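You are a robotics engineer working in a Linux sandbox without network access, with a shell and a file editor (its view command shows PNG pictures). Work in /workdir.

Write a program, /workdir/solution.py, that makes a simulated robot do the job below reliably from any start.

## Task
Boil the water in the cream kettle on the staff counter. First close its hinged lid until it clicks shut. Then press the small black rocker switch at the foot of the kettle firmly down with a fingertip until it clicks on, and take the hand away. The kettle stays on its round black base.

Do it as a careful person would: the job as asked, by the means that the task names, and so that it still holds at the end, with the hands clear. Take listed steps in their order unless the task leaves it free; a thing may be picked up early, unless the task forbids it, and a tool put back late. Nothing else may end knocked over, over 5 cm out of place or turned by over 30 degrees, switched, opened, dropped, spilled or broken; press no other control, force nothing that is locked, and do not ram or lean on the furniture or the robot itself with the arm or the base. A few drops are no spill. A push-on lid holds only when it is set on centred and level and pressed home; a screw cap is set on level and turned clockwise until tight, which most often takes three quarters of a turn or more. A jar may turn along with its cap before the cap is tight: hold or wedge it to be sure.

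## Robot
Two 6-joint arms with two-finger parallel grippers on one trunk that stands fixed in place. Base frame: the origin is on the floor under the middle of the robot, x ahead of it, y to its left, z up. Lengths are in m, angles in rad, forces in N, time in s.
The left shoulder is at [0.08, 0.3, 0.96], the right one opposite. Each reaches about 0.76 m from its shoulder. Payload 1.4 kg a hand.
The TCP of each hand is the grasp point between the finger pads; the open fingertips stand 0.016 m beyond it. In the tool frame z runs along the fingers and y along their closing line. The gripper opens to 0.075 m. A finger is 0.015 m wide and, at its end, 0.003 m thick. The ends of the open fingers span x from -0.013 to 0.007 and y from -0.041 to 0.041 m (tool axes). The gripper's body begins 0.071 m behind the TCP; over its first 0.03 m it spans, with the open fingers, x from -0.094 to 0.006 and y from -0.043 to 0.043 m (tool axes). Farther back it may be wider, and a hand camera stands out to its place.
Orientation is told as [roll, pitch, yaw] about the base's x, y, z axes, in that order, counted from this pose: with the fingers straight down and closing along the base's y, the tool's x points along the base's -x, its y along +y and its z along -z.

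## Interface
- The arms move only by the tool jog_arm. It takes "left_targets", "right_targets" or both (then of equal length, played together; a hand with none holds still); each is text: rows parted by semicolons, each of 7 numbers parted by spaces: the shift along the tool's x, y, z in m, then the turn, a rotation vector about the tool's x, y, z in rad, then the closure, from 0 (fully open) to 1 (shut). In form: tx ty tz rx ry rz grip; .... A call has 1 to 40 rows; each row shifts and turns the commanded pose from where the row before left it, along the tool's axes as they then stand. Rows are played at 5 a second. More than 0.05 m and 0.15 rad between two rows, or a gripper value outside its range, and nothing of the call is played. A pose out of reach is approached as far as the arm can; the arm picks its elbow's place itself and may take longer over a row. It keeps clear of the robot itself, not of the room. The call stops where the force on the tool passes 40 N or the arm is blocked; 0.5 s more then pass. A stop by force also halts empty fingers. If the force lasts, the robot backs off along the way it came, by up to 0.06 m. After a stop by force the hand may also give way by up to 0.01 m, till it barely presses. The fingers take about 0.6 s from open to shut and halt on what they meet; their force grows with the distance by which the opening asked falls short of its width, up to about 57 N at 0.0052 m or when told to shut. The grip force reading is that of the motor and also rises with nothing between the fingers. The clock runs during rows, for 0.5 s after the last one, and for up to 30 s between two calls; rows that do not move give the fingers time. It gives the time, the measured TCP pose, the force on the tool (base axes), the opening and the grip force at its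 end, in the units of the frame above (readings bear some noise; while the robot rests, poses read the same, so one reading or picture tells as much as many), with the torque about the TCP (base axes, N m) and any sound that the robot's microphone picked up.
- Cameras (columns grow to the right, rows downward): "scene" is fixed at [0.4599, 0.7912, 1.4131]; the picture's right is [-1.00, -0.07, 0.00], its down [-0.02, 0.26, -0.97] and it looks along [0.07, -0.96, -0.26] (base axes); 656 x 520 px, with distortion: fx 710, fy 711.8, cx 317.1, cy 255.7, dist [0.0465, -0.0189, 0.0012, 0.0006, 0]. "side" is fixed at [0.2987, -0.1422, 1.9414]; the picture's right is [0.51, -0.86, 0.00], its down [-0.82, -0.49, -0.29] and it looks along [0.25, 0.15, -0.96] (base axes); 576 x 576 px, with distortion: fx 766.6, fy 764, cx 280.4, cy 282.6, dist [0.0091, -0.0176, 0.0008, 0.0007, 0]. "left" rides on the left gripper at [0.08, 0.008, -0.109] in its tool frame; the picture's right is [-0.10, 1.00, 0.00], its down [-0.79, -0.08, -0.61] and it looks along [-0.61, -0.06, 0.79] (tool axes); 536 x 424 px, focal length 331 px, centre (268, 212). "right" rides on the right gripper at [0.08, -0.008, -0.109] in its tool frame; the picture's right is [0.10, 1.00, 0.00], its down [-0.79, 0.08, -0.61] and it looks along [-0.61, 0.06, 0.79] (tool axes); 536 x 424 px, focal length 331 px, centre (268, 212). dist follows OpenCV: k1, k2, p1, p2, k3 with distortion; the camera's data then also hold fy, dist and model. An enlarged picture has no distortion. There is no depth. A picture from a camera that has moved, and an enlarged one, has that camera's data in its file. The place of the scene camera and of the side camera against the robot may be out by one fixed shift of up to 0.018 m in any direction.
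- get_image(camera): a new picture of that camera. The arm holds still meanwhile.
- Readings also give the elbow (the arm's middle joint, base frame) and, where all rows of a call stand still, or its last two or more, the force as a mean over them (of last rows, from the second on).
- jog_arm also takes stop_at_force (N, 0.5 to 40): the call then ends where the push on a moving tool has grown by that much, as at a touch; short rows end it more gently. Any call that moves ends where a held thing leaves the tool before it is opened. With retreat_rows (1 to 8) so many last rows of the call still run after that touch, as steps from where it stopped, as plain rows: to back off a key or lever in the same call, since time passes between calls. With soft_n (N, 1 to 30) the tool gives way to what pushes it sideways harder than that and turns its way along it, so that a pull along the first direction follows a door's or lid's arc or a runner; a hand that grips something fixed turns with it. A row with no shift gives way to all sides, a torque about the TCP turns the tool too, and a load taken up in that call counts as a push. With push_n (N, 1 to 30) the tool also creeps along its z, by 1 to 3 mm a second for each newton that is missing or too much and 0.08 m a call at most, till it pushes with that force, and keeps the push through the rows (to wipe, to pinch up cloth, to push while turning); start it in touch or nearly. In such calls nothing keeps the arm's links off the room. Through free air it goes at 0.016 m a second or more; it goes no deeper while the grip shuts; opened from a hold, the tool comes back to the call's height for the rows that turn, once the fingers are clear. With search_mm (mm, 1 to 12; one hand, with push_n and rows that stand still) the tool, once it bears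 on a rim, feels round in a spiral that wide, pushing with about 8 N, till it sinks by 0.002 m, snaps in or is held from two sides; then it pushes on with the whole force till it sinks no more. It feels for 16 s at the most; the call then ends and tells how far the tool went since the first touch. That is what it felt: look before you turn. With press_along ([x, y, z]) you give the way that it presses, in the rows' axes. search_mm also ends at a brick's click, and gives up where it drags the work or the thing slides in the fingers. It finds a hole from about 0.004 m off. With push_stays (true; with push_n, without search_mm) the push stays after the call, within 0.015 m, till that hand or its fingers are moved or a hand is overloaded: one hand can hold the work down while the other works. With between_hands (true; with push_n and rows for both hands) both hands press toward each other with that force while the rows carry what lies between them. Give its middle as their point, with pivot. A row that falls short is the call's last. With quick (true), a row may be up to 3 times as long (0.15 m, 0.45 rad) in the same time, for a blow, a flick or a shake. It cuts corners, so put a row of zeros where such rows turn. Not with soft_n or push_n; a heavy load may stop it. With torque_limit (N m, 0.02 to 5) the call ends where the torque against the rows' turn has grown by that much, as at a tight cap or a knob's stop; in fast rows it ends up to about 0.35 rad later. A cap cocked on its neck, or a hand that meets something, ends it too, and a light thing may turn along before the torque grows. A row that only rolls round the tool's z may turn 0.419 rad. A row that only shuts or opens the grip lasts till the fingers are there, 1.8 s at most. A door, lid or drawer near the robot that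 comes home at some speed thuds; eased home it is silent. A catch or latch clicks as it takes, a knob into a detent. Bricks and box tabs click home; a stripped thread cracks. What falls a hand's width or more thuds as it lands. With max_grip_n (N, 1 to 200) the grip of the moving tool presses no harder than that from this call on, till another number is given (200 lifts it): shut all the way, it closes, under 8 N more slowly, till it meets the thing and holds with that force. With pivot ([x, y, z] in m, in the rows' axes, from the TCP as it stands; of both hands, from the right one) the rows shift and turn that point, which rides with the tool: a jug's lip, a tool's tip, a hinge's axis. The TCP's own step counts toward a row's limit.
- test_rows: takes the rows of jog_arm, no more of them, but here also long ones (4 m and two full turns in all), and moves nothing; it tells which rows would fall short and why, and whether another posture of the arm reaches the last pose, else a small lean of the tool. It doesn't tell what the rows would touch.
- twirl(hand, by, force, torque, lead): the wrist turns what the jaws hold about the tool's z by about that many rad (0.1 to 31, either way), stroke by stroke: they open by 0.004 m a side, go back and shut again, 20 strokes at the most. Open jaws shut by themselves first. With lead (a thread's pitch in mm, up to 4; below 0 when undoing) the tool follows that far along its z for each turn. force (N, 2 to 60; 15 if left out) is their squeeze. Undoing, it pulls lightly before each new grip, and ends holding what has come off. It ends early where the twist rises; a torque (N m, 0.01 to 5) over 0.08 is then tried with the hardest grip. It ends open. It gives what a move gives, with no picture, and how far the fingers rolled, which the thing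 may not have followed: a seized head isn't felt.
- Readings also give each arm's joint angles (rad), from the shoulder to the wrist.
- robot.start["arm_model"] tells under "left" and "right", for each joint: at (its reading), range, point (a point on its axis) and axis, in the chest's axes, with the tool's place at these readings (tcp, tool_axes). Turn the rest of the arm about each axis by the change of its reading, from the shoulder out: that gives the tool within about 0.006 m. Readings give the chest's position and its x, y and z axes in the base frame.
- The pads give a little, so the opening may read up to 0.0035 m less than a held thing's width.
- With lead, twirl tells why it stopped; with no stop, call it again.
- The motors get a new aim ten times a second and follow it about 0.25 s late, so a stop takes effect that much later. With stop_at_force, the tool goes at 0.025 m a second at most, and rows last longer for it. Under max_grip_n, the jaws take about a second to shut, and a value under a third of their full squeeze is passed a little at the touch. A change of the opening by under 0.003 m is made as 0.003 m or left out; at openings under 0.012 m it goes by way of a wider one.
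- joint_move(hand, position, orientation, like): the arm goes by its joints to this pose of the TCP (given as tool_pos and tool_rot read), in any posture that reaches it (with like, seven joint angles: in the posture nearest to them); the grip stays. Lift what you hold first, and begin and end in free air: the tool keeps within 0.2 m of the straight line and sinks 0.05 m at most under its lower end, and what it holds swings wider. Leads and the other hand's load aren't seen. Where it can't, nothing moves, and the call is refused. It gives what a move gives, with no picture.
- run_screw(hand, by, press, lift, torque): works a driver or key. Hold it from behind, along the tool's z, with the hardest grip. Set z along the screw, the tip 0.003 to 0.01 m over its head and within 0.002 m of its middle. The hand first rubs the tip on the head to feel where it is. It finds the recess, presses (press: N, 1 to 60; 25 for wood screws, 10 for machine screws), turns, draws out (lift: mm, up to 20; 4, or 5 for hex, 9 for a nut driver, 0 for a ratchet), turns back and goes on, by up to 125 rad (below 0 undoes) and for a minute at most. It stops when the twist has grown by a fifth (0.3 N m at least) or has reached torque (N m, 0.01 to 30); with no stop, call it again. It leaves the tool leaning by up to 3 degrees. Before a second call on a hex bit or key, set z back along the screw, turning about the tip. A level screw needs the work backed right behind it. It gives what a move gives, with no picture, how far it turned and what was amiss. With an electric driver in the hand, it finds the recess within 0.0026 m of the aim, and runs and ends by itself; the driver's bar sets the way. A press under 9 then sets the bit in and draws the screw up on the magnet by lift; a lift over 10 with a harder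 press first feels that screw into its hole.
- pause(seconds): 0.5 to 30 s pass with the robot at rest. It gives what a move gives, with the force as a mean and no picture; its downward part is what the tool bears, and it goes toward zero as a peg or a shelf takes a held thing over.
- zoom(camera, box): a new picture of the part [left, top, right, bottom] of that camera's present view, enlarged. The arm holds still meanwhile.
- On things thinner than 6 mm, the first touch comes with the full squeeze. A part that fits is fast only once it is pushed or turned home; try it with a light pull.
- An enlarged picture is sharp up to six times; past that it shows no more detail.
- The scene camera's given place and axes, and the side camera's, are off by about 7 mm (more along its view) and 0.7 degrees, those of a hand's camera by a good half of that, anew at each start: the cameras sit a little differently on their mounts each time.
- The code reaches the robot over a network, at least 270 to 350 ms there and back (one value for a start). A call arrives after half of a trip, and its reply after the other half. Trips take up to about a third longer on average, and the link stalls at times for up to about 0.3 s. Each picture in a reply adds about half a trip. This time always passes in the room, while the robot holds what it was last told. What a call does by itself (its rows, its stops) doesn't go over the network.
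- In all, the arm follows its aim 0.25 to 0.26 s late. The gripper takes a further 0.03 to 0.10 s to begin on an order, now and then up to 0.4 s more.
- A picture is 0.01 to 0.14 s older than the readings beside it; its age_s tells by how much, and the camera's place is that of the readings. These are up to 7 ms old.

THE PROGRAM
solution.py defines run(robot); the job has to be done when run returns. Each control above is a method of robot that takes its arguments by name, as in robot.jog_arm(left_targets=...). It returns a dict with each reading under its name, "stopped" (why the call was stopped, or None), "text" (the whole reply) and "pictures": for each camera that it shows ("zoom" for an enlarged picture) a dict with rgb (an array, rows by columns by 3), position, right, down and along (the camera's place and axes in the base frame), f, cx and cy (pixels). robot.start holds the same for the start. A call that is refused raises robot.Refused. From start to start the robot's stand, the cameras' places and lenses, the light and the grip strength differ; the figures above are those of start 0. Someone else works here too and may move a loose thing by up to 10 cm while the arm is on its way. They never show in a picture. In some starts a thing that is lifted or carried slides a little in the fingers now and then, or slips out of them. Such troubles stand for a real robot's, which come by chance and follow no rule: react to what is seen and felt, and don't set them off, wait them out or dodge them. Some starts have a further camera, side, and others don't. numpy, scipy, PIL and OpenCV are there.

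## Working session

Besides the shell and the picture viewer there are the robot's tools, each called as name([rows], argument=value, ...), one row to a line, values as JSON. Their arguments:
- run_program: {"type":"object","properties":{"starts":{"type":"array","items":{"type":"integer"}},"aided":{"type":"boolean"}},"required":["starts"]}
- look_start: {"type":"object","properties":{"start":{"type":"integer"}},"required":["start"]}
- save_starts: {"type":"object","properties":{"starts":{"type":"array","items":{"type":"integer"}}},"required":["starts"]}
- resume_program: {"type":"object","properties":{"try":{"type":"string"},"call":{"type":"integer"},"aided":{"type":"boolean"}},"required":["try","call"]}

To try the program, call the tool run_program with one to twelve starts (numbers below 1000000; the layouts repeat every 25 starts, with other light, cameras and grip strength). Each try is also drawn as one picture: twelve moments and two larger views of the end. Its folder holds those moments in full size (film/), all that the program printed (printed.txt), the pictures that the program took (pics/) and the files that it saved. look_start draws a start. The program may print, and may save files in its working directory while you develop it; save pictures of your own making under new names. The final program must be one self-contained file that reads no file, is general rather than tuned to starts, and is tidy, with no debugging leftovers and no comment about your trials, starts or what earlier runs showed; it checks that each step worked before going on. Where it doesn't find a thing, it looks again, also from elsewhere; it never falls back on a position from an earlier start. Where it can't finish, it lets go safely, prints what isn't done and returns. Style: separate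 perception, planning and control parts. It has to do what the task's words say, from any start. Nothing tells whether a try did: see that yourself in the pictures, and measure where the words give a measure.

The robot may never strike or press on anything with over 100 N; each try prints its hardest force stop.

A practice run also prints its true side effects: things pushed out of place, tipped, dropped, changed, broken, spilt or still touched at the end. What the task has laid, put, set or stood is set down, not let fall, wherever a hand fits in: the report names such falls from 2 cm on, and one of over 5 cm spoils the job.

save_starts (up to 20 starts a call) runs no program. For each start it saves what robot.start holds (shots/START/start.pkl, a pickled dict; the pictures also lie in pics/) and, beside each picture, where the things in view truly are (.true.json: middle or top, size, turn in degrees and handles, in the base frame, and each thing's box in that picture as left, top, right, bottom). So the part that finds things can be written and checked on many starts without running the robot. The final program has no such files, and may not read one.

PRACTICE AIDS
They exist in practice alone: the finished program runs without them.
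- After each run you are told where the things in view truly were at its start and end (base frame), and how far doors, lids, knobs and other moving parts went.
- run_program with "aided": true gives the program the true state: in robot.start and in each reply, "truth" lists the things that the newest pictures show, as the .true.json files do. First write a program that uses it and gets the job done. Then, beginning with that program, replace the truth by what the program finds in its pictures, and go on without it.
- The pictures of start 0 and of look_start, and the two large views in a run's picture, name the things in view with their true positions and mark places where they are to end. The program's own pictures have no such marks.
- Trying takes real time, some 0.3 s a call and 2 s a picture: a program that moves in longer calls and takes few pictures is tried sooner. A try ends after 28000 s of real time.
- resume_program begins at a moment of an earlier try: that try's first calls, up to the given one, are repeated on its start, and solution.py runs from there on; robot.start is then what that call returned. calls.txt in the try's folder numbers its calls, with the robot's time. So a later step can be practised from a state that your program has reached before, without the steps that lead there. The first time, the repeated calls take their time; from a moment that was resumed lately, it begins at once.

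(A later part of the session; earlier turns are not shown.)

```bash
cd /workdir && cat src/2_perception.py
```

```text
# ----------------------------------------------------------------------------------------------
# Perception
# ----------------------------------------------------------------------------------------------

# The estimated state holds the six values of a Kettle and, for each hand, its bend: the shift
# and the turn about the wrist by which the true hand differs from what the motors report.
YAW, LID_ANGLE = 3, 4
BENDS = {"right": slice(6, 12), "left": slice(12, 18)}
FIRST_SPREAD = np.r_[[0.04] * 3, 20 * DEG, 10 * DEG, 8 * DEG, ([0.004] * 3 + [3 * DEG] * 3) * 2]
DRIFT = np.r_[0.002, 0.002, 0.0005, 0.7 * DEG, 3 * DEG, 6 * DEG,
              ([0.002] * 3 + [0.8 * DEG] * 3) * 2]
SHOVE = np.r_[0.03, 0.03, 0.001, 10 * DEG, DEG, 6 * DEG, ([0.0001] * 3 + [0.1 * DEG] * 3) * 2]
MOST_SHIFT = 0.007
MOUNT_SPREAD = 0.007
MOST_SURPRISE = 4.0  # standard deviations
COARSE_REACHES = (0.012, 0.008, 0.005)
FINE_REACHES = (0.007, 0.005, 0.003, 0.003)
TIGHT_REACHES = (0.004, 0.003, 0.002, 0.003)

Hand = namedtuple("Hand", "name tool opening")
Sight = namedtuple("Sight", "state glow")


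class Fit(namedtuple("Fit", "state covariance surprise hits count")):
    """An estimate, its distance from the prior, and how many outline samples met an edge."""

    def holds(self, share, hits):
        return self.hits >= max(hits, share * self.count) and self.surprise < MOST_SURPRISE


def best_fit(fits):
    return max(fits, key=lambda fit: 2 * fit.hits - fit.count)


def bend(state, hand):
    """The true tool's pose in the tool frame that the motors report."""
    shift, turn = state[BENDS[hand]].reshape(2, 3)
    return Pose(shift + WRIST - rotation(turn) @ WRIST, rotation(turn))


def sample(image, pixels, order=0):
    return map_coordinates(image, [pixels[..., 1], pixels[..., 0]], order=order, mode="nearest")


class View:
    """An undistorted picture, its camera, and the pixels that the camera's own hand leaves free."""

    def __init__(self, picture, hand=None, mount_shift=None):
        self.focal = np.array([picture["f"], picture.get("fy", picture["f"])])
        self.centre = np.array([picture["cx"], picture["cy"]])
        self.rgb = np.ascontiguousarray(picture["rgb"])
        if picture.get("dist") is not None:
            matrix = np.vstack([np.column_stack([np.diag(self.focal), self.centre]), UP])
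            self.rgb = cv2.undistort(self.rgb, matrix, np.array(picture["dist"]))
        self.grey = cv2.GaussianBlur(self.rgb.astype(np.float32).mean(2), (0, 0), 0.8)
        self.camera = Pose(np.array(picture["position"]),
                           np.column_stack([picture[k] for k in ("right", "down", "along")]))
        self.hand = hand
        self.free = np.zeros(self.grey.shape, np.uint8)
        self.free[4:-4, 4:-4] = 1
        if mount_shift is not None:
            self.camera = self.camera.shifted(hand.tool.axes @ mount_shift)
            self._mask_hand()

    def _mask_hand(self):
        margin = int(0.04 * self.focal[0])
        for corners in [part.points[:, :3] for part in finger_parts(self.hand.opening)] + [PALM]:
            hull = cv2.convexHull(self.project(self.hand.tool.carry(corners)).astype(np.int32))
            cv2.fillConvexPoly(self.free, hull, 0)
            cv2.polylines(self.free, [hull], True, 0, margin)

    def bent_camera(self, state):
        if self.hand is None:
            return self.camera
        tool = self.hand.tool
        return tool.then(*bend(state, self.hand.name)).then(*tool.to(self.camera))

    def project(self, points, camera=None):
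        local = (camera or self.camera).local(points)
        return local[..., :2] / np.maximum(local[..., 2:], 0.02) * self.focal + self.centre


class KettleModel:
    """How some parts of the kettle appear in a view, as a function of the state."""

    def __init__(self, view, parts):
        self.view, self.parts = view, parts

    def pixels(self, state, points):
        return self.view.project(Kettle(state).place(points), self.view.bent_camera(state))

    def eye(self, state):
        return Kettle(state).body.local(self.view.bent_camera(state).position)

    def pixels_per_metre(self, state):
        eye = self.eye(state)
        distance = np.linalg.norm(eye - np.clip(eye[2], *WALL_HEIGHTS) * UP)
        return self.view.focal[0] / max(distance, 0.1)

    def back_to_front(self, state):
        eye = self.eye(state)
        front = [part for part in self.parts if eye @ part.side > part.beyond]
        return [part for part in self.parts if part not in front] + [WALL] + front


class FingerModel:
    """How the fingers appear in their own camera, as a function of its shift on the mount."""

    def __init__(self, view):
        self.view = view

    def pixels(self, shift, points):
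        return self.view.project(self.view.hand.tool.carry(points[:, :3] - shift))

    def pixels_per_metre(self, _):
        return self.view.focal[0] / 0.24

    def back_to_front(self, _):
        return finger_parts(self.view.hand.opening)


def trace_outline(model, state):
    """Points on the model's visible borders, their pixels, and normals from dark to light."""
    shades = np.full(model.view.grey.shape, LIGHT, np.uint8)
    parts = model.back_to_front(state)
    projected = np.split(model.pixels(state, np.vstack([part.points for part in parts])),
                         np.cumsum([len(part.points) for part in parts]))
    points, normals = [], []
    for part, corners in zip(parts, projected):
        starts = cv2.convexHull(corners.astype(np.float32), returnPoints=False)[:, 0]
        ends = np.roll(starts, -1)
        sixteenths = np.rint(corners[starts] * 16).astype(np.int32)
        cv2.fillConvexPoly(shades, sixteenths, part.shade, shift=4)
        sides = corners[ends] - corners[starts]
        lengths = np.linalg.norm(sides, axis=1) + 1e-9
        way = np.interp(np.arange(1, lengths.sum(), 4), np.r_[0, np.cumsum(lengths)],
                        np.arange(len(sides) + 1))
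        index = np.minimum(way.astype(int), len(sides) - 1)
        first, second = part.points[starts[index]], part.points[ends[index]]
        points.append(first + (way - index)[:, None] * (second - first))
        outward = sides[index, ::-1] * [1, -1] / lengths[index, None]
        normals.append(-outward if part.shade == LIGHT else outward)
    points, normals = np.vstack(points), np.vstack(normals)
    pixels = model.pixels(state, points)
    visible = sample(model.view.free, pixels) == 1
    for distance, shade in ((-1.5, DARK), (2, LIGHT), (4, LIGHT)):
        visible &= sample(shades, pixels + distance * normals) == shade
    return points[visible], pixels[visible], normals[visible]


def find_edges(view, pixels, normals, reach):
    """How far along each normal the picture steps from dark to light, and whether it does."""
    steps = np.arange(-reach - 2, reach + 2.01, 0.5)
    grey = sample(view.grey, pixels[:, None] + steps[:, None] * normals[:, None], order=1)
    contrast = (grey[:, 6:-2] - grey[:, 2:-6]) / (grey[:, 8:] + grey[:, :-8] + 20)
    steps = steps[4:-4]
    peak = np.argmax(contrast * np.exp(-0.5 * (steps / reach) ** 2), axis=1)
    around = np.clip(peak[:, None] + np.arange(-3, 4), 0, len(steps) - 1)
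    strength = np.maximum(np.take_along_axis(contrast, around, axis=1), 1e-3)
    return np.average(steps[around], axis=1, weights=strength ** 3), strength[:, 3] > 0.08


def find_shift(view, pixels, normals, pitch):
    """The shift in the picture, on a grid of that pitch, that lays the outline best on edges."""
    blurred = cv2.GaussianBlur(np.log(view.grey + 10), (0, 0), 0.7 * pitch)
    down, right = np.gradient(blurred * pitch)
    grid = np.array(list(product(range(-14, 15), repeat=2)))
    moved = pixels + pitch * grid[:, None]
    rise = sample(right, moved) * normals[:, 0] + sample(down, moved) * normals[:, 1]
    scores = (np.clip(rise, 0, 0.3) * sample(view.free, moved)).sum(1)
    return pitch * grid[np.argmax(scores * np.exp(-(grid ** 2).sum(1) / 800))]


def align(model, prior, covariance, reaches, start=None, slide=False):
    """Pull the model's outline onto the picture's edges, as a robust, iterated Kalman update.

    Each round looks for edges within one of the reaches; with slide, the first round shifts the
    outline as a whole instead.
    """
    state = np.array(prior if start is None else start, float)
    known = np.linalg.inv(covariance)
    scale = model.pixels_per_metre(state)
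    for reach in np.maximum(3.0, scale * np.array(reaches)):
        points, pixels, normals = trace_outline(model, state)
        if len(points) < 10:
            return Fit(state, covariance, np.inf, 0, 0)
        if slide:
            offsets = normals @ find_shift(model.view, pixels, normals, max(2.0, 0.003 * scale))
            found, slide = np.ones(len(points), bool), False
        else:
            offsets, found = find_edges(model.view, pixels, normals, reach)
        slopes = np.column_stack([((model.pixels(state + nudge, points) - pixels) * normals).sum(1)
                                  for nudge in 1e-5 * np.eye(len(state))]) / 1e-5
        misses = offsets
        for softness in (2.0, 0.6, 0.6, 0.25, 0.25, 0.25):
            weighted = slopes.T * found / (1 + (misses / (softness * reach)) ** 2) ** 2 / reach ** 2
            information = known + weighted @ slopes
            step = np.linalg.solve(information, weighted @ offsets + known @ (prior - state))
            misses = offsets - slopes @ step
        state = state + step
    hits = found & (np.abs(misses) < max(1.5, 0.0015 * scale))
    surprise = np.sqrt((state - prior) @ known @ (state - prior))
    return Fit(state, np.linalg.inv(information), surprise, int(hits.sum()), len(hits))


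def scan(model, state, index, values, reach):
    """Copies of the state with each value at that index, those best borne out by edges first."""
    reach = max(3.0, reach * model.pixels_per_metre(state))

    def evidence(guess):
        _, pixels, normals = trace_outline(model, guess)
        return (find_edges(model.view, pixels, normals, reach)[1] - 0.6).sum() if len(pixels) else 0

    guesses = np.tile(state, (len(values), 1))
    guesses[:, index] = values
    return sorted(guesses, key=evidence, reverse=True)


def likely_places(view, camera, count=4):
    """Places in front of the robot where the picture shows a light wall on a dark round base."""
    floor = np.mgrid[0.42:1.0:0.01, -0.55:0.55:0.01, 0:1].reshape(3, -1).T
    toward = (camera.position - floor) * LEVEL
    toward /= np.linalg.norm(toward, axis=1, keepdims=True) + 1e-9
    fan = np.stack([toward @ rotation(a * UP) for a in np.linspace(-1.2, 1.2, 7)], axis=1)
    brightness = np.where(view.free == 1, np.log(view.grey + 10), np.nan)
    heights = np.arange(0.72, 1.0, 0.012)
    rings = [(BASE_RADIUS, 0.006), (BASE_RADIUS, 0.02), (BASE_RADIUS + 0.014, -0.003)]
    rings += [(wall_radius(z), z) for z in (0.044, 0.09, 0.18)]
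    scores = []
    for height in heights:
        low, high, counter, *wall = [
            sample(brightness, view.project(floor[:, None] + r * fan + (height + z) * UP, camera))
            for r, z in rings]
        contrast = np.clip(np.array([counter, *wall]) - np.maximum(low, high), -0.3, 0.8) - 0.3
        scores.append(np.array([2, 2, 1, 1]) @ np.nansum(contrast, axis=2))
    places, scores = np.vstack([floor + height * UP for height in heights]), np.concatenate(scores)
    for _ in range(count):
        best = places[np.argmax(scores)]
        scores[np.linalg.norm(places - best, axis=1) < 0.06] = -np.inf
        yield best


def fit_mount(view):
    """Fit the shift of a hand camera on its mount to the outline of the open fingers."""
    view.free[int(0.68 * len(view.free)):] = 0
    along = view.hand.tool.to(view.camera).axes[:, 2]
    return best_fit(align(FingerModel(view), np.zeros(3), MOUNT_SPREAD ** 2 * np.eye(3),
                          COARSE_REACHES + FINE_REACHES, depth * along, slide=True)
                    for depth in np.linspace(-0.015, 0.015, 5))


def kettle_box(view, state):
    """Left, top, right and bottom of the part of the picture that holds the kettle."""
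    points = np.vstack([part.points for part in WHOLE_KETTLE])
    pixels = KettleModel(view, WHOLE_KETTLE).pixels(state, points)
    corners = np.clip([pixels.min(0) - 20, pixels.max(0) + 20], 0, view.grey.shape[::-1])
    return corners.astype(int).ravel().tolist()


def lamp_glow(view, state):
    """By how many grey levels the bluest spot on the switch is bluer than its black plastic."""
    corners = Kettle(state).switch.carry(box((0.015, 0.052), 0.012, (-0.004, 0.008)))
    pixels = view.project(corners, view.bent_camera(state)).astype(np.int32)
    region = cv2.fillConvexPoly(np.zeros_like(view.free), cv2.convexHull(pixels), 1) & view.free
    if not region.any():
        return 0.0
    red, green, blue = cv2.GaussianBlur(view.rgb.astype(np.float32), (0, 0), 1.5)[region == 1].T
    return (blue - red).max() - (blue - red)[green <= np.percentile(green, 30)].mean()


def has_stayed(view, seen):
    """Whether a hand that has rested since it saw this state still sees the kettle there."""
    fit = align(KettleModel(view, LIDLESS_KETTLE), seen, np.diag(SHOVE ** 2),
                COARSE_REACHES + FINE_REACHES, slide=True)
    x, y, _, yaw = (fit.state - seen)[:4]
    return fit.holds(share=0.5, hits=60) and np.linalg.norm([x, y, BASE_RADIUS * yaw]) < MOST_SHIFT


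class Tracker:
    """Keeps the estimate of the kettle and of the hands' bends from picture to picture."""

    def __init__(self):
        self.state = np.zeros(len(FIRST_SPREAD))
        self.covariance = np.diag(FIRST_SPREAD ** 2)

    @property
    def kettle(self):
        return Kettle(self.state)

    def fingertip(self, hand):
        """Where the true fingertip lies in the tool frame that the motors report."""
        return bend(self.state, hand).carry(FINGERTIP)

    def refine(self, view):
        """Update from a close view, in which the kettle should be as it was last seen."""
        model = KettleModel(view, WHOLE_KETTLE)
        fit = best_fit(align(model, self.state, self._drifted(), reaches, slide=True)
                       for reaches in (COARSE_REACHES[1:] + FINE_REACHES, TIGHT_REACHES))
        return self._accept(fit, share=0.5, hits=35)

    def follow(self, view):
        """Update from a whole view of the kettle, whose lid may now stand at any angle."""
        return self._accept(self._fit_with_lid(view, self.state, self._drifted()))

    def search(self, view):
        """Find the kettle anywhere in the view, forgetting where it was."""
        covariance = np.diag(FIRST_SPREAD ** 2)
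        covariance[6:, 6:] = self._drifted()[6:, 6:]
        fits = []
        for place in likely_places(view, view.bent_camera(self.state)):
            guess = np.r_[place, 0, 0, 0, self.state[6:]]
            guess[:3] = align(KettleModel(view, ROUND_KETTLE), guess,
                              np.diag(np.r_[FIRST_SPREAD[:6], 0.1 * DRIFT[6:]] ** 2),
                              COARSE_REACHES).state[:3]
            turned = scan(KettleModel(view, LIDLESS_KETTLE), guess, YAW,
                          np.arange(-180, 180, 10) * DEG, reach=0.01)
            fits += [self._fit_with_lid(view, state, covariance) for state in turned[:3]]
            if any(fit.holds(0.8, 150) for fit in fits):
                break
        found = self._accept(best_fit(fits))
        if found and view.hand is None:
            self.doubt_place()  # The fixed cameras' own places are only roughly known.
        return found

    def doubt_place(self):
        self.covariance[:4, :4] += np.diag(FIRST_SPREAD[:4] ** 2)

    def _drifted(self):
        return self.covariance + np.diag(DRIFT ** 2)

    @staticmethod
    def _fit_with_lid(view, prior, covariance):
        body = align(KettleModel(view, LIDLESS_KETTLE), prior, covariance,
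                     (0.008,) + COARSE_REACHES, slide=True)
        model = KettleModel(view, WHOLE_KETTLE)
        start = scan(model, body.state, LID_ANGLE, np.arange(1.5, 105, 5) * DEG, reach=0.005)[0]
        prior, covariance = prior.copy(), covariance.copy()
        prior[LID_ANGLE] = start[LID_ANGLE]
        covariance[LID_ANGLE, LID_ANGLE] += FIRST_SPREAD[LID_ANGLE] ** 2
        return align(model, prior, covariance, FINE_REACHES, start)

    def _accept(self, fit, share=0.65, hits=90):
        if fit.holds(share, hits):
            self.state, self.covariance = fit.state, fit.covariance
        return fit.holds(share, hits)
```

run_program(starts=[51,52,53,54,55,56,57,58,59,60,61,70], aided=false)

```text
start 51: the program ran to its end; ended at 101 s after 75 calls; force stops 0; side effects: none; picture: runs/021_start51/film.png
truly, at the start (base frame, m): kettle lid middle [0.691, -0.003, 1.132], turned to 81.8 degrees (shut 0.0, open 82.0); kettle switch middle [0.593, -0.005, 0.898], turned to -0.0 degrees (shut 0.0, open 14.0); mug middle [0.72, -0.3, 0.907], turned -155.0 degrees; mug middle [0.72, -0.45, 0.907], turned -129.0 degrees; microwave timer dial middle [0.74, 0.427, 0.957], turned to 0.0 degrees (shut 0.0, open 300.0); kettle base middle [0.69, 0.05, 0.871], turned -90.0 degrees; microwave power dial middle [0.74, 0.427, 1.054], turned to 180.0 degrees (shut 0.0, open 180.0); kettle middle [0.69, 0.019, 0.974], turned -90.0 degrees
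truly, at the end (base frame, m): kettle lid middle [0.691, 0.047, 1.075], turned to -0.0 degrees (shut 0.0, open 82.0); kettle switch middle [0.595, -0.005, 0.889], turned to 14.0 degrees (shut 0.0, open 14.0); kettle middle [0.69, 0.019, 0.974], turned -90.0 degrees; kettle base middle [0.69, 0.05, 0.871], turned -90.0 degrees; mug middle [0.72, -0.3, 0.907], turned -155.0 degrees; microwave power dial middle [0.74, 0.427, 1.054], turned to 180.0 degrees (shut 0.0, open 180.0); microwave timer dial middle [0.74, 0.427, 0.957], turned to 0.0 degrees (shut 0.0, open 300.0)
truly, parts that move: kettle lid turns from 0 (shut) to 82 (open) degrees: 81.8 at the start, -0 to 81.8 on the way, -0 at the end; kettle switch turns from 0 (shut) to 14 (open) degrees: -0 at the start, -0 to 14 on the way, 14 at the end; microwave timer dial turns from 0 (shut) to 300 (open) degrees: 0 at the start, 0 to 0 on the way, 0 at the end; microwave power dial turns from 0 (shut) to 180 (open) degrees: 180 at the start, 180 to 180 on the way, 180 at the end
Done: the lid is latched, the kettle is switched on and the hands are clear.

start 52: the program ran to its end; ended at 106 s after 76 calls; force stops 0; side effects: none; picture: runs/021_start52/film.png
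truly, at the start (base frame, m): kettle lid middle [0.691, -0.053, 1.132], turned to 81.8 degrees (shut 0.0, open 82.0); kettle switch middle [0.593, -0.055, 0.898], turned to -0.0 degrees (shut 0.0, open 14.0); mug middle [0.72, -0.35, 0.907], turned -155.0 degrees; mug middle [0.72, -0.5, 0.907], turned -129.0 degrees; microwave power dial middle [0.74, 0.377, 1.054], turned to 180.0 degrees (shut 0.0, open 180.0); kettle middle [0.69, -0.031, 0.974], turned -90.0 degrees; kettle base middle [0.69, 0.0, 0.871], turned -90.0 degrees; spoon drawer middle [0.718, 0.55, 0.718], slid to 0.0 (shut 0.0, open 0.36)
truly, at the end (base frame, m): kettle lid middle [0.691, -0.003, 1.075], turned to -0.0 degrees (shut 0.0, open 82.0); kettle switch middle [0.595, -0.055, 0.889], turned to 14.0 degrees (shut 0.0, open 14.0); kettle middle [0.69, -0.031, 0.974], turned -90.0 degrees; kettle base middle [0.69, 0.0, 0.871], turned -90.0 degrees; microwave power dial middle [0.74, 0.377, 1.054], turned to 180.0 degrees (shut 0.0, open 180.0); microwave timer dial middle [0.74, 0.377, 0.957], turned to 0.0 degrees (shut 0.0, open 300.0); mug middle [0.72, -0.35, 0.907], turned -155.0 degrees
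truly, parts that move: kettle lid turns from 0 (shut) to 82 (open) degrees: 81.8 at the start, -0 to 81.8 on the way, -0 at the end; kettle switch turns from 0 (shut) to 14 (open) degrees: -0 at the start, -0 to 14 on the way, 14 at the end; microwave power dial turns from 0 (shut) to 180 (open) degrees: 180 at the start, 180 to 180 on the way, 180 at the end; spoon drawer slides from 0 (shut) to 360 (open) mm: 0 at the start, 0 to 0 on the way, 0 at the end; microwave timer dial turns from 0 (shut) to 300 (open) degrees: 0 at the start, 0 to 0 on the way, 0 at the end
Done: the lid is latched, the kettle is switched on and the hands are clear.

start 53: the program ran to its end; ended at 97 s after 73 calls; force stops 0; side effects: none; picture: runs/021_start53/film.png
truly, at the start (base frame, m): kettle lid middle [0.691, -0.103, 1.132], turned to 81.8 degrees (shut 0.0, open 82.0); kettle switch middle [0.593, -0.105, 0.898], turned to -0.0 degrees (shut 0.0, open 14.0); mug middle [0.72, -0.4, 0.907], turned -155.0 degrees; kettle middle [0.69, -0.081, 0.974], turned -90.0 degrees; microwave power dial middle [0.74, 0.326, 1.054], turned to 180.0 degrees (shut 0.0, open 180.0); kettle base middle [0.69, -0.05, 0.871], turned -90.0 degrees; mug middle [0.72, -0.55, 0.907], turned -129.0 degrees; spoon drawer middle [0.718, 0.5, 0.718], slid to 0.0 (shut 0.0, open 0.36)
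truly, at the end (base frame, m): kettle lid middle [0.691, -0.053, 1.075], turned to -0.0 degrees (shut 0.0, open 82.0); kettle switch middle [0.595, -0.105, 0.889], turned to 14.0 degrees (shut 0.0, open 14.0); kettle middle [0.69, -0.081, 0.974], turned -90.0 degrees; kettle base middle [0.69, -0.05, 0.871], turned -90.0 degrees; microwave power dial middle [0.74, 0.326, 1.054], turned to 180.0 degrees (shut 0.0, open 180.0); microwave timer dial middle [0.74, 0.326, 0.957], turned to 0.0 degrees (shut 0.0, open 300.0); mug middle [0.72, -0.4, 0.907], turned -155.0 degrees
truly, parts that move: kettle lid turns from 0 (shut) to 82 (open) degrees: 81.8 at the start, -0 to 81.8 on the way, -0 at the end; kettle switch turns from 0 (shut) to 14 (open) degrees: -0 at the start, -0 to 14 on the way, 14 at the end; microwave power dial turns from 0 (shut) to 180 (open) degrees: 180 at the start, 180 to 180 on the way, 180 at the end; spoon drawer slides from 0 (shut) to 360 (open) mm: 0 at the start, 0 to 0 on the way, 0 at the end; microwave timer dial turns from 0 (shut) to 300 (open) degrees: 0 at the start, 0 to 0 on the way, 0 at the end
Done: the lid is latched, the kettle is switched on and the hands are clear.

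start 54: the program ran to its end; ended at 106 s after 77 calls; force stops 0; side effects: none; picture: runs/021_start54/film.png
truly, at the start (base frame, m): kettle lid middle [0.691, -0.003, 1.132], turned to 81.8 degrees (shut 0.0, open 82.0); kettle switch middle [0.593, -0.005, 0.898], turned to -0.0 degrees (shut 0.0, open 14.0); mug middle [0.72, -0.3, 0.907], turned -155.0 degrees; mug middle [0.72, -0.45, 0.907], turned -129.0 degrees; microwave timer dial middle [0.74, 0.427, 0.957], turned to 0.0 degrees (shut 0.0, open 300.0); kettle base middle [0.69, 0.05, 0.871], turned -90.0 degrees; microwave power dial middle [0.74, 0.427, 1.054], turned to 180.0 degrees (shut 0.0, open 180.0); kettle middle [0.69, 0.019, 0.974], turned -90.0 degrees
truly, at the end (base frame, m): kettle lid middle [0.691, 0.047, 1.075], turned to -0.0 degrees (shut 0.0, open 82.0); kettle switch middle [0.595, -0.005, 0.889], turned to 14.0 degrees (shut 0.0, open 14.0); kettle middle [0.69, 0.019, 0.974], turned -90.0 degrees; kettle base middle [0.69, 0.05, 0.871], turned -90.0 degrees; mug middle [0.72, -0.3, 0.907], turned -155.0 degrees; microwave power dial middle [0.74, 0.427, 1.054], turned to 180.0 degrees (shut 0.0, open 180.0); microwave timer dial middle [0.74, 0.427, 0.957], turned to 0.0 degrees (shut 0.0, open 300.0)
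truly, parts that move: kettle lid turns from 0 (shut) to 82 (open) degrees: 81.8 at the start, -0 to 81.8 on the way, -0 at the end; kettle switch turns from 0 (shut) to 14 (open) degrees: -0 at the start, -0 to 14 on the way, 14 at the end; microwave timer dial turns from 0 (shut) to 300 (open) degrees: 0 at the start, 0 to 0 on the way, 0 at the end; microwave power dial turns from 0 (shut) to 180 (open) degrees: 180 at the start, 180 to 180 on the way, 180 at the end
Done: the lid is latched, the kettle is switched on and the hands are clear.

start 55: the program ran to its end; ended at 105 s after 74 calls; force stops 0; side effects: none; picture: runs/021_start55/film.png
truly, at the start (base frame, m): kettle lid middle [0.691, -0.053, 1.132], turned to 81.8 degrees (shut 0.0, open 82.0); kettle switch middle [0.593, -0.055, 0.898], turned to -0.0 degrees (shut 0.0, open 14.0); mug middle [0.72, -0.35, 0.907], turned -155.0 degrees; microwave timer dial middle [0.74, 0.377, 0.957], turned to 0.0 degrees (shut 0.0, open 300.0); mug middle [0.72, -0.5, 0.907], turned -129.0 degrees; microwave power dial middle [0.74, 0.377, 1.054], turned to 180.0 degrees (shut 0.0, open 180.0); kettle middle [0.69, -0.031, 0.974], turned -90.0 degrees; kettle base middle [0.69, 0.0, 0.871], turned -90.0 degrees; spoon drawer middle [0.718, 0.55, 0.718], slid to 0.0 (shut 0.0, open 0.36)
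truly, at the end (base frame, m): kettle lid middle [0.691, -0.003, 1.075], turned to -0.0 degrees (shut 0.0, open 82.0); kettle switch middle [0.595, -0.055, 0.889], turned to 14.0 degrees (shut 0.0, open 14.0); kettle middle [0.69, -0.031, 0.974], turned -90.0 degrees; kettle base middle [0.69, 0.0, 0.871], turned -90.0 degrees; microwave power dial middle [0.74, 0.377, 1.054], turned to 180.0 degrees (shut 0.0, open 180.0); mug middle [0.72, -0.35, 0.907], turned -155.0 degrees; microwave timer dial middle [0.74, 0.377, 0.957], turned to 0.0 degrees (shut 0.0, open 300.0)
truly, parts that move: kettle lid turns from 0 (shut) to 82 (open) degrees: 81.8 at the start, -0 to 81.8 on the way, -0 at the end; kettle switch turns from 0 (shut) to 14 (open) degrees: -0 at the start, -0 to 14 on the way, 14 at the end; microwave timer dial turns from 0 (shut) to 300 (open) degrees: 0 at the start, 0 to 0 on the way, 0 at the end; microwave power dial turns from 0 (shut) to 180 (open) degrees: 180 at the start, 180 to 180 on the way, 180 at the end; spoon drawer slides from 0 (shut) to 360 (open) mm: 0 at the start, 0 to 0 on the way, 0 at the end
Done: the lid is latched, the kettle is switched on and the hands are clear.

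start 56: the program ran to its end; ended at 106 s after 76 calls; force stops 0; side effects: none; picture: runs/021_start56/film.png
truly, at the start (base frame, m): kettle lid middle [0.691, -0.103, 1.132], turned to 81.8 degrees (shut 0.0, open 82.0); kettle switch middle [0.593, -0.105, 0.898], turned to -0.0 degrees (shut 0.0, open 14.0); mug middle [0.72, -0.4, 0.907], turned -155.0 degrees; microwave timer dial middle [0.74, 0.326, 0.957], turned to 0.0 degrees (shut 0.0, open 300.0); kettle middle [0.69, -0.081, 0.974], turned -90.0 degrees; kettle base middle [0.69, -0.05, 0.871], turned -90.0 degrees; microwave power dial middle [0.74, 0.326, 1.054], turned to 180.0 degrees (shut 0.0, open 180.0); mug middle [0.72, -0.55, 0.907], turned -129.0 degrees; spoon drawer middle [0.718, 0.5, 0.718], slid to 0.0 (shut 0.0, open 0.36)
truly, at the end (base frame, m): kettle lid middle [0.691, -0.053, 1.075], turned to -0.0 degrees (shut 0.0, open 82.0); kettle switch middle [0.595, -0.105, 0.889], turned to 14.0 degrees (shut 0.0, open 14.0); kettle middle [0.69, -0.081, 0.974], turned -90.0 degrees; kettle base middle [0.69, -0.05, 0.871], turned -90.0 degrees; microwave power dial middle [0.74, 0.326, 1.054], turned to 180.0 degrees (shut 0.0, open 180.0); microwave timer dial middle [0.74, 0.326, 0.957], turned to 0.0 degrees (shut 0.0, open 300.0); mug middle [0.72, -0.4, 0.907], turned -155.0 degrees
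truly, parts that move: kettle lid turns from 0 (shut) to 82 (open) degrees: 81.8 at the start, -0 to 81.8 on the way, -0 at the end; kettle switch turns from 0 (shut) to 14 (open) degrees: -0 at the start, -0 to 14 on the way, 14 at the end; microwave timer dial turns from 0 (shut) to 300 (open) degrees: 0 at the start, 0 to 0 on the way, 0 at the end; microwave power dial turns from 0 (shut) to 180 (open) degrees: 180 at the start, 180 to 180 on the way, 180 at the end; spoon drawer slides from 0 (shut) to 360 (open) mm: 0 at the start, 0 to 0 on the way, 0 at the end
Done: the lid is latched, the kettle is switched on and the hands are clear.

start 57: the program ran to its end; ended at 117 s after 83 calls; force stops 0; side effects: none; picture: runs/021_start57/film.png
truly, at the start (base frame, m): kettle lid middle [0.691, -0.003, 1.132], turned to 81.8 degrees (shut 0.0, open 82.0); kettle switch middle [0.593, -0.005, 0.898], turned to -0.0 degrees (shut 0.0, open 14.0); mug middle [0.72, -0.3, 0.907], turned -155.0 degrees; mug middle [0.72, -0.45, 0.907], turned -129.0 degrees; microwave timer dial middle [0.74, 0.427, 0.957], turned to 0.0 degrees (shut 0.0, open 300.0); kettle base middle [0.69, 0.05, 0.871], turned -90.0 degrees; microwave power dial middle [0.74, 0.427, 1.054], turned to 180.0 degrees (shut 0.0, open 180.0); kettle middle [0.69, 0.019, 0.974], turned -90.0 degrees
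truly, at the end (base frame, m): kettle lid middle [0.691, 0.047, 1.075], turned to -0.0 degrees (shut 0.0, open 82.0); kettle switch middle [0.595, -0.005, 0.889], turned to 14.0 degrees (shut 0.0, open 14.0); kettle middle [0.69, 0.019, 0.974], turned -90.0 degrees; kettle base middle [0.69, 0.05, 0.871], turned -90.0 degrees; mug middle [0.72, -0.3, 0.907], turned -155.0 degrees; microwave power dial middle [0.74, 0.427, 1.054], turned to 180.0 degrees (shut 0.0, open 180.0); microwave timer dial middle [0.74, 0.427, 0.957], turned to 0.0 degrees (shut 0.0, open 300.0)
truly, parts that move: kettle lid turns from 0 (shut) to 82 (open) degrees: 81.8 at the start, -0 to 81.8 on the way, -0 at the end; kettle switch turns from 0 (shut) to 14 (open) degrees: -0 at the start, -0 to 14 on the way, 14 at the end; microwave timer dial turns from 0 (shut) to 300 (open) degrees: 0 at the start, 0 to 0 on the way, 0 at the end; microwave power dial turns from 0 (shut) to 180 (open) degrees: 180 at the start, 180 to 180 on the way, 180 at the end
Done: the lid is latched, the kettle is switched on and the hands are clear.

start 58: the program ran to its end; ended at 94 s after 73 calls; force stops 0; side effects: none; picture: runs/021_start58/film.png
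truly, at the start (base frame, m): kettle lid middle [0.691, -0.053, 1.132], turned to 81.8 degrees (shut 0.0, open 82.0); kettle switch middle [0.593, -0.055, 0.898], turned to -0.0 degrees (shut 0.0, open 14.0); mug middle [0.72, -0.35, 0.907], turned -155.0 degrees; mug middle [0.72, -0.5, 0.907], turned -129.0 degrees; kettle middle [0.69, -0.031, 0.974], turned -90.0 degrees; kettle base middle [0.69, 0.0, 0.871], turned -90.0 degrees; spoon drawer middle [0.718, 0.55, 0.718], slid to 0.0 (shut 0.0, open 0.36)
truly, at the end (base frame, m): kettle lid middle [0.691, -0.003, 1.075], turned to -0.0 degrees (shut 0.0, open 82.0); kettle switch middle [0.595, -0.055, 0.889], turned to 14.0 degrees (shut 0.0, open 14.0); kettle middle [0.69, -0.031, 0.974], turned -90.0 degrees; kettle base middle [0.69, 0.0, 0.871], turned -90.0 degrees; microwave timer dial middle [0.74, 0.377, 0.957], turned to 0.0 degrees (shut 0.0, open 300.0); mug middle [0.72, -0.35, 0.907], turned -155.0 degrees
truly, parts that move: kettle lid turns from 0 (shut) to 82 (open) degrees: 81.8 at the start, -0 to 81.8 on the way, -0 at the end; kettle switch turns from 0 (shut) to 14 (open) degrees: -0 at the start, -0 to 14 on the way, 14 at the end; spoon drawer slides from 0 (shut) to 360 (open) mm: 0 at the start, 0 to 0 on the way, 0 at the end; microwave timer dial turns from 0 (shut) to 300 (open) degrees: 0 at the start, 0 to 0 on the way, 0 at the end; microwave power dial turns from 0 (shut) to 180 (open) degrees: 180 at the start, 180 to 180 on the way, 180 at the end
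Done: the lid is latched, the kettle is switched on and the hands are clear.

start 59: the program ran to its end; ended at 102 s after 77 calls; force stops 0; side effects: none; picture: runs/021_start59/film.png
truly, at the start (base frame, m): kettle lid middle [0.691, -0.003, 1.132], turned to 81.8 degrees (shut 0.0, open 82.0); kettle switch middle [0.593, -0.005, 0.898], turned to -0.0 degrees (shut 0.0, open 14.0); mug middle [0.72, -0.3, 0.907], turned -155.0 degrees; mug middle [0.72, -0.45, 0.907], turned -129.0 degrees; microwave timer dial middle [0.74, 0.427, 0.957], turned to 0.0 degrees (shut 0.0, open 300.0); kettle base middle [0.69, 0.05, 0.871], turned -90.0 degrees; microwave power dial middle [0.74, 0.427, 1.054], turned to 180.0 degrees (shut 0.0, open 180.0); kettle middle [0.69, 0.019, 0.974], turned -90.0 degrees
truly, at the end (base frame, m): kettle lid middle [0.691, 0.047, 1.075], turned to -0.0 degrees (shut 0.0, open 82.0); kettle switch middle [0.595, -0.005, 0.889], turned to 14.0 degrees (shut 0.0, open 14.0); kettle middle [0.69, 0.019, 0.974], turned -90.0 degrees; kettle base middle [0.69, 0.05, 0.871], turned -90.0 degrees; mug middle [0.72, -0.3, 0.907], turned -155.0 degrees; microwave power dial middle [0.74, 0.427, 1.054], turned to 180.0 degrees (shut 0.0, open 180.0); microwave timer dial middle [0.74, 0.427, 0.957], turned to 0.0 degrees (shut 0.0, open 300.0)
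truly, parts that move: kettle lid turns from 0 (shut) to 82 (open) degrees: 81.8 at the start, -0 to 81.8 on the way, -0 at the end; kettle switch turns from 0 (shut) to 14 (open) degrees: -0 at the start, -0 to 14 on the way, 14 at the end; microwave timer dial turns from 0 (shut) to 300 (open) degrees: 0 at the start, 0 to 0 on the way, 0 at the end; microwave power dial turns from 0 (shut) to 180 (open) degrees: 180 at the start, 180 to 180 on the way, 180 at the end
Done: the lid is latched, the kettle is switched on and the hands are clear.

start 60: the program ran to its end; ended at 109 s after 77 calls; force stops 0; side effects: none; picture: runs/021_start60/film.png
truly, at the start (base frame, m): kettle lid middle [0.691, -0.053, 1.132], turned to 81.8 degrees (shut 0.0, open 82.0); kettle switch middle [0.593, -0.055, 0.898], turned to -0.0 degrees (shut 0.0, open 14.0); mug middle [0.72, -0.35, 0.907], turned -155.0 degrees; microwave timer dial middle [0.74, 0.377, 0.957], turned to 0.0 degrees (shut 0.0, open 300.0); mug middle [0.72, -0.5, 0.907], turned -129.0 degrees; microwave power dial middle [0.74, 0.377, 1.054], turned to 180.0 degrees (shut 0.0, open 180.0); kettle middle [0.69, -0.031, 0.974], turned -90.0 degrees; kettle base middle [0.69, 0.0, 0.871], turned -90.0 degrees; spoon drawer middle [0.718, 0.55, 0.718], slid to 0.0 (shut 0.0, open 0.36)
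truly, at the end (base frame, m): kettle lid middle [0.691, -0.003, 1.075], turned to -0.0 degrees (shut 0.0, open 82.0); kettle switch middle [0.595, -0.055, 0.889], turned to 14.0 degrees (shut 0.0, open 14.0); kettle middle [0.69, -0.031, 0.974], turned -90.0 degrees; kettle base middle [0.69, 0.0, 0.871], turned -90.0 degrees; microwave power dial middle [0.74, 0.377, 1.054], turned to 180.0 degrees (shut 0.0, open 180.0); mug middle [0.72, -0.35, 0.907], turned -155.0 degrees; microwave timer dial middle [0.74, 0.377, 0.957], turned to 0.0 degrees (shut 0.0, open 300.0)
truly, parts that move: kettle lid turns from 0 (shut) to 82 (open) degrees: 81.8 at the start, -0 to 81.8 on the way, -0 at the end; kettle switch turns from 0 (shut) to 14 (open) degrees: -0 at the start, -0 to 14 on the way, 14 at the end; microwave timer dial turns from 0 (shut) to 300 (open) degrees: 0 at the start, 0 to 0 on the way, 0 at the end; microwave power dial turns from 0 (shut) to 180 (open) degrees: 180 at the start, 180 to 180 on the way, 180 at the end; spoon drawer slides from 0 (shut) to 360 (open) mm: 0 at the start, 0 to 0 on the way, 0 at the end
Done: the lid is latched, the kettle is switched on and the hands are clear.

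start 61: the program ran to its end; ended at 102 s after 76 calls; force stops 0; side effects: none; picture: runs/021_start61/film.png
truly, at the start (base frame, m): kettle lid middle [0.691, -0.003, 1.132], turned to 81.8 degrees (shut 0.0, open 82.0); kettle switch middle [0.593, -0.005, 0.898], turned to -0.0 degrees (shut 0.0, open 14.0); mug middle [0.72, -0.3, 0.907], turned -155.0 degrees; mug middle [0.72, -0.45, 0.907], turned -129.0 degrees; microwave timer dial middle [0.74, 0.427, 0.957], turned to 0.0 degrees (shut 0.0, open 300.0); kettle base middle [0.69, 0.05, 0.871], turned -90.0 degrees; microwave power dial middle [0.74, 0.427, 1.054], turned to 180.0 degrees (shut 0.0, open 180.0); kettle middle [0.69, 0.019, 0.974], turned -90.0 degrees
truly, at the end (base frame, m): kettle lid middle [0.691, 0.047, 1.075], turned to -0.0 degrees (shut 0.0, open 82.0); kettle switch middle [0.595, -0.005, 0.889], turned to 14.0 degrees (shut 0.0, open 14.0); kettle middle [0.69, 0.019, 0.974], turned -90.0 degrees; kettle base middle [0.69, 0.05, 0.871], turned -90.0 degrees; mug middle [0.72, -0.3, 0.907], turned -155.0 degrees; microwave power dial middle [0.74, 0.427, 1.054], turned to 180.0 degrees (shut 0.0, open 180.0); microwave timer dial middle [0.74, 0.427, 0.957], turned to 0.0 degrees (shut 0.0, open 300.0)
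truly, parts that move: kettle lid turns from 0 (shut) to 82 (open) degrees: 81.8 at the start, -0 to 81.8 on the way, -0 at the end; kettle switch turns from 0 (shut) to 14 (open) degrees: -0 at the start, -0 to 14 on the way, 14 at the end; microwave timer dial turns from 0 (shut) to 300 (open) degrees: 0 at the start, 0 to 0 on the way, 0 at the end; microwave power dial turns from 0 (shut) to 180 (open) degrees: 180 at the start, 180 to 180 on the way, 180 at the end
Done: the lid is latched, the kettle is switched on and the hands are clear.

start 70: the program ran to its end; ended at 96 s after 73 calls; force stops 0; side effects: none; picture: runs/021_start70/film.png
truly, at the start (base frame, m): kettle lid middle [0.691, -0.053, 1.132], turned to 81.8 degrees (shut 0.0, open 82.0); kettle switch middle [0.593, -0.055, 0.898], turned to -0.0 degrees (shut 0.0, open 14.0); mug middle [0.72, -0.35, 0.907], turned -155.0 degrees; microwave timer dial middle [0.74, 0.377, 0.957], turned to 0.0 degrees (shut 0.0, open 300.0); mug middle [0.72, -0.5, 0.907], turned -129.0 degrees; microwave power dial middle [0.74, 0.377, 1.054], turned to 180.0 degrees (shut 0.0, open 180.0); kettle middle [0.69, -0.031, 0.974], turned -90.0 degrees; kettle base middle [0.69, 0.0, 0.871], turned -90.0 degrees; spoon drawer middle [0.718, 0.55, 0.718], slid to 0.0 (shut 0.0, open 0.36)
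truly, at the end (base frame, m): kettle lid middle [0.691, -0.003, 1.075], turned to -0.0 degrees (shut 0.0, open 82.0); kettle switch middle [0.594, -0.055, 0.889], turned to 14.0 degrees (shut 0.0, open 14.0); kettle middle [0.69, -0.031, 0.974], turned -90.0 degrees; kettle base middle [0.69, 0.0, 0.871], turned -90.0 degrees; mug middle [0.72, -0.35, 0.907], turned -155.0 degrees; microwave power dial middle [0.74, 0.377, 1.054], turned to 180.0 degrees (shut 0.0, open 180.0); microwave timer dial middle [0.74, 0.377, 0.957], turned to 0.0 degrees (shut 0.0, open 300.0)
truly, parts that move: kettle lid turns from 0 (shut) to 82 (open) degrees: 81.8 at the start, -0 to 81.8 on the way, -0 at the end; kettle switch turns from 0 (shut) to 14 (open) degrees: -0 at the start, -0 to 14 on the way, 14 at the end; microwave timer dial turns from 0 (shut) to 300 (open) degrees: 0 at the start, 0 to 0 on the way, 0 at the end; microwave power dial turns from 0 (shut) to 180 (open) degrees: 180 at the start, 180 to 180 on the way, 180 at the end; spoon drawer slides from 0 (shut) to 360 (open) mm: 0 at the start, 0 to 0 on the way, 0 at the end
Done: the lid is latched, the kettle is switched on and the hands are clear.
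```

View /workdir/runs/021_start57/film.png

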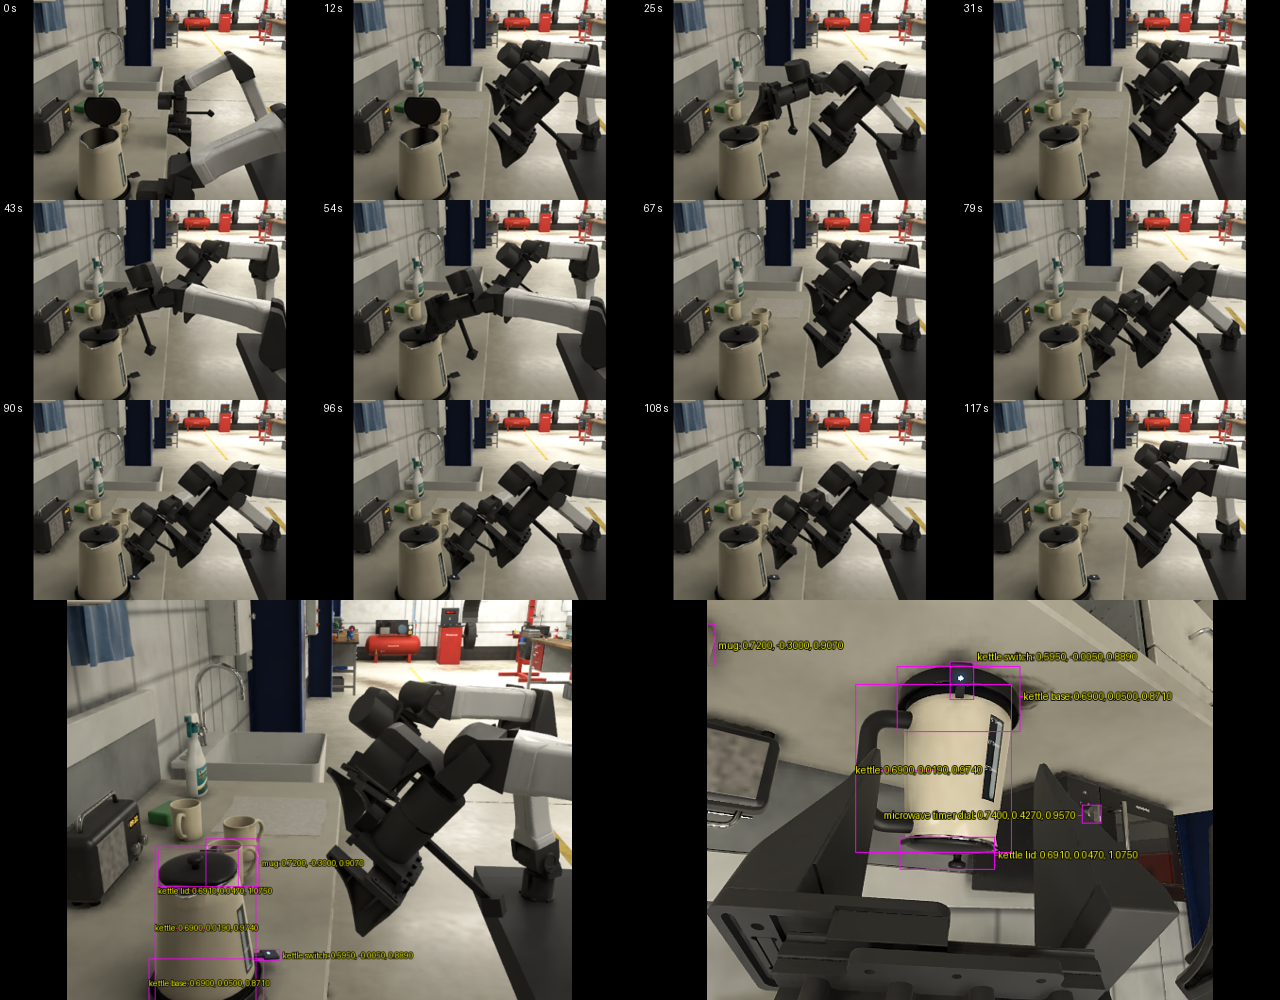

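```bash
cd /workdir && ls runs/021_start57; cut -c1-150 runs/021_start57/calls.txt | head -90; cat dev/stats.py | head -30
```

```text
calls.txt
film
film.png
pics
printed.txt
solution.py
1 3.2 s jog_arm
2 6.3 s jog_arm
3 6.6 s get_image
4 8.8 s jog_arm
5 9.1 s get_image
6 9.7 s zoom
7 11.2 s jog_arm
8 11.6 s get_image
9 12.2 s zoom
10 15.0 s jog_arm
11 15.4 s get_image
12 15.9 s get_image
13 18.6 s jog_arm
14 18.9 s get_image
15 19.5 s get_image
16 25.0 s jog_arm
17 26.9 s jog_arm
18 28.7 s jog_arm
19 31.1 s jog_arm
20 32.2 s jog_arm
21 32.5 s get_image
22 33.0 s zoom
23 34.3 s jog_arm
24 34.7 s get_image
25 35.3 s zoom
26 37.8 s jog_arm
27 38.1 s get_image
28 38.6 s get_image
29 41.0 s jog_arm
30 41.3 s get_image
31 41.8 s get_image
32 43.3 s jog_arm
33 44.3 s jog_arm
34 45.3 s jog_arm
35 45.6 s get_image
36 48.6 s jog_arm
37 51.3 s jog_arm
38 53.8 s jog_arm
39 56.2 s jog_arm
40 58.6 s jog_arm
41 60.6 s jog_arm
42 62.5 s jog_arm
43 64.3 s jog_arm
44 66.5 s jog_arm
45 67.7 s jog_arm
46 68.1 s get_image
47 68.6 s zoom
48 70.0 s jog_arm
49 70.3 s get_image
50 70.8 s zoom
51 73.1 s jog_arm
52 73.5 s get_image
53 74.0 s get_image
54 76.7 s jog_arm
55 77.0 s get_image
56 77.5 s get_image
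57 78.9 s jog_arm
58 79.9 s jog_arm
59 80.9 s jog_arm
60 82.0 s jog_arm
61 82.3 s get_image
62 83.9 s jog_arm
63 85.4 s jog_arm
64 86.8 s jog_arm
65 88.2 s jog_arm
66 90.1 s jog_arm
67 91.9 s jog_arm
68 93.7 s jog_arm
69 95.6 s jog_arm
70 97.5 s jog_arm
71 99.3 s jog_arm
72 101.1 s jog_arm
73 103.0 s jog_arm
74 106.2 s jog_arm
75 108.1 s jog_arm
76 110.0 s jog_arm
77 112.2 s jog_arm
78 113.2 s jog_arm
79 113.5 s get_image
80 114.1 s zoom
81 115.4 s jog_arm
82 115.7 s get_image
83 116.2 s zoom
import re,sys,glob,collections,numpy as np
D=collections.defaultdict(list)
for pat in sys.argv[1:]:
  for f in sorted(glob.glob(f'/workdir/runs/{pat}*/trace.txt')):
    stage='0';k=0
    for l in open(f):
        if '_route' in l: stage=l.split('_')[0];k=0
        m=re.match(r'\s+(refine|follow|search) (\w+) f(\d+) (\w+) (\d+)/(\d+) s(\S+) \[.*?\] \[(.*?)\].*glow (\S+)',l)
        if m:
            k+=1;a=[float(x) for x in m[8].split()]
            D[(stage,k,m[1],m[2] if m[1]=='follow' else '')].append([int(m[5])/max(1,int(m[6])),int(m[5]),float(m[7]),a[1],a[2],float(m[9])])
for k,v in D.items():
    v=np.array(v);print('%-36s n=%2d share>=%.2f hits>=%3d surp<=%.1f lid %5.1f..%5.1f sw %5.1f..%5.1f glow %3d..%3d'%(k,len(v),v[:,0].min(),v[:,1].min(),v[:,2].max(),v[:,3].min(),v[:,3].max(),v[:,4].min(),v[:,4].max(),v[:,5].min(),v[:,5].max()))
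```

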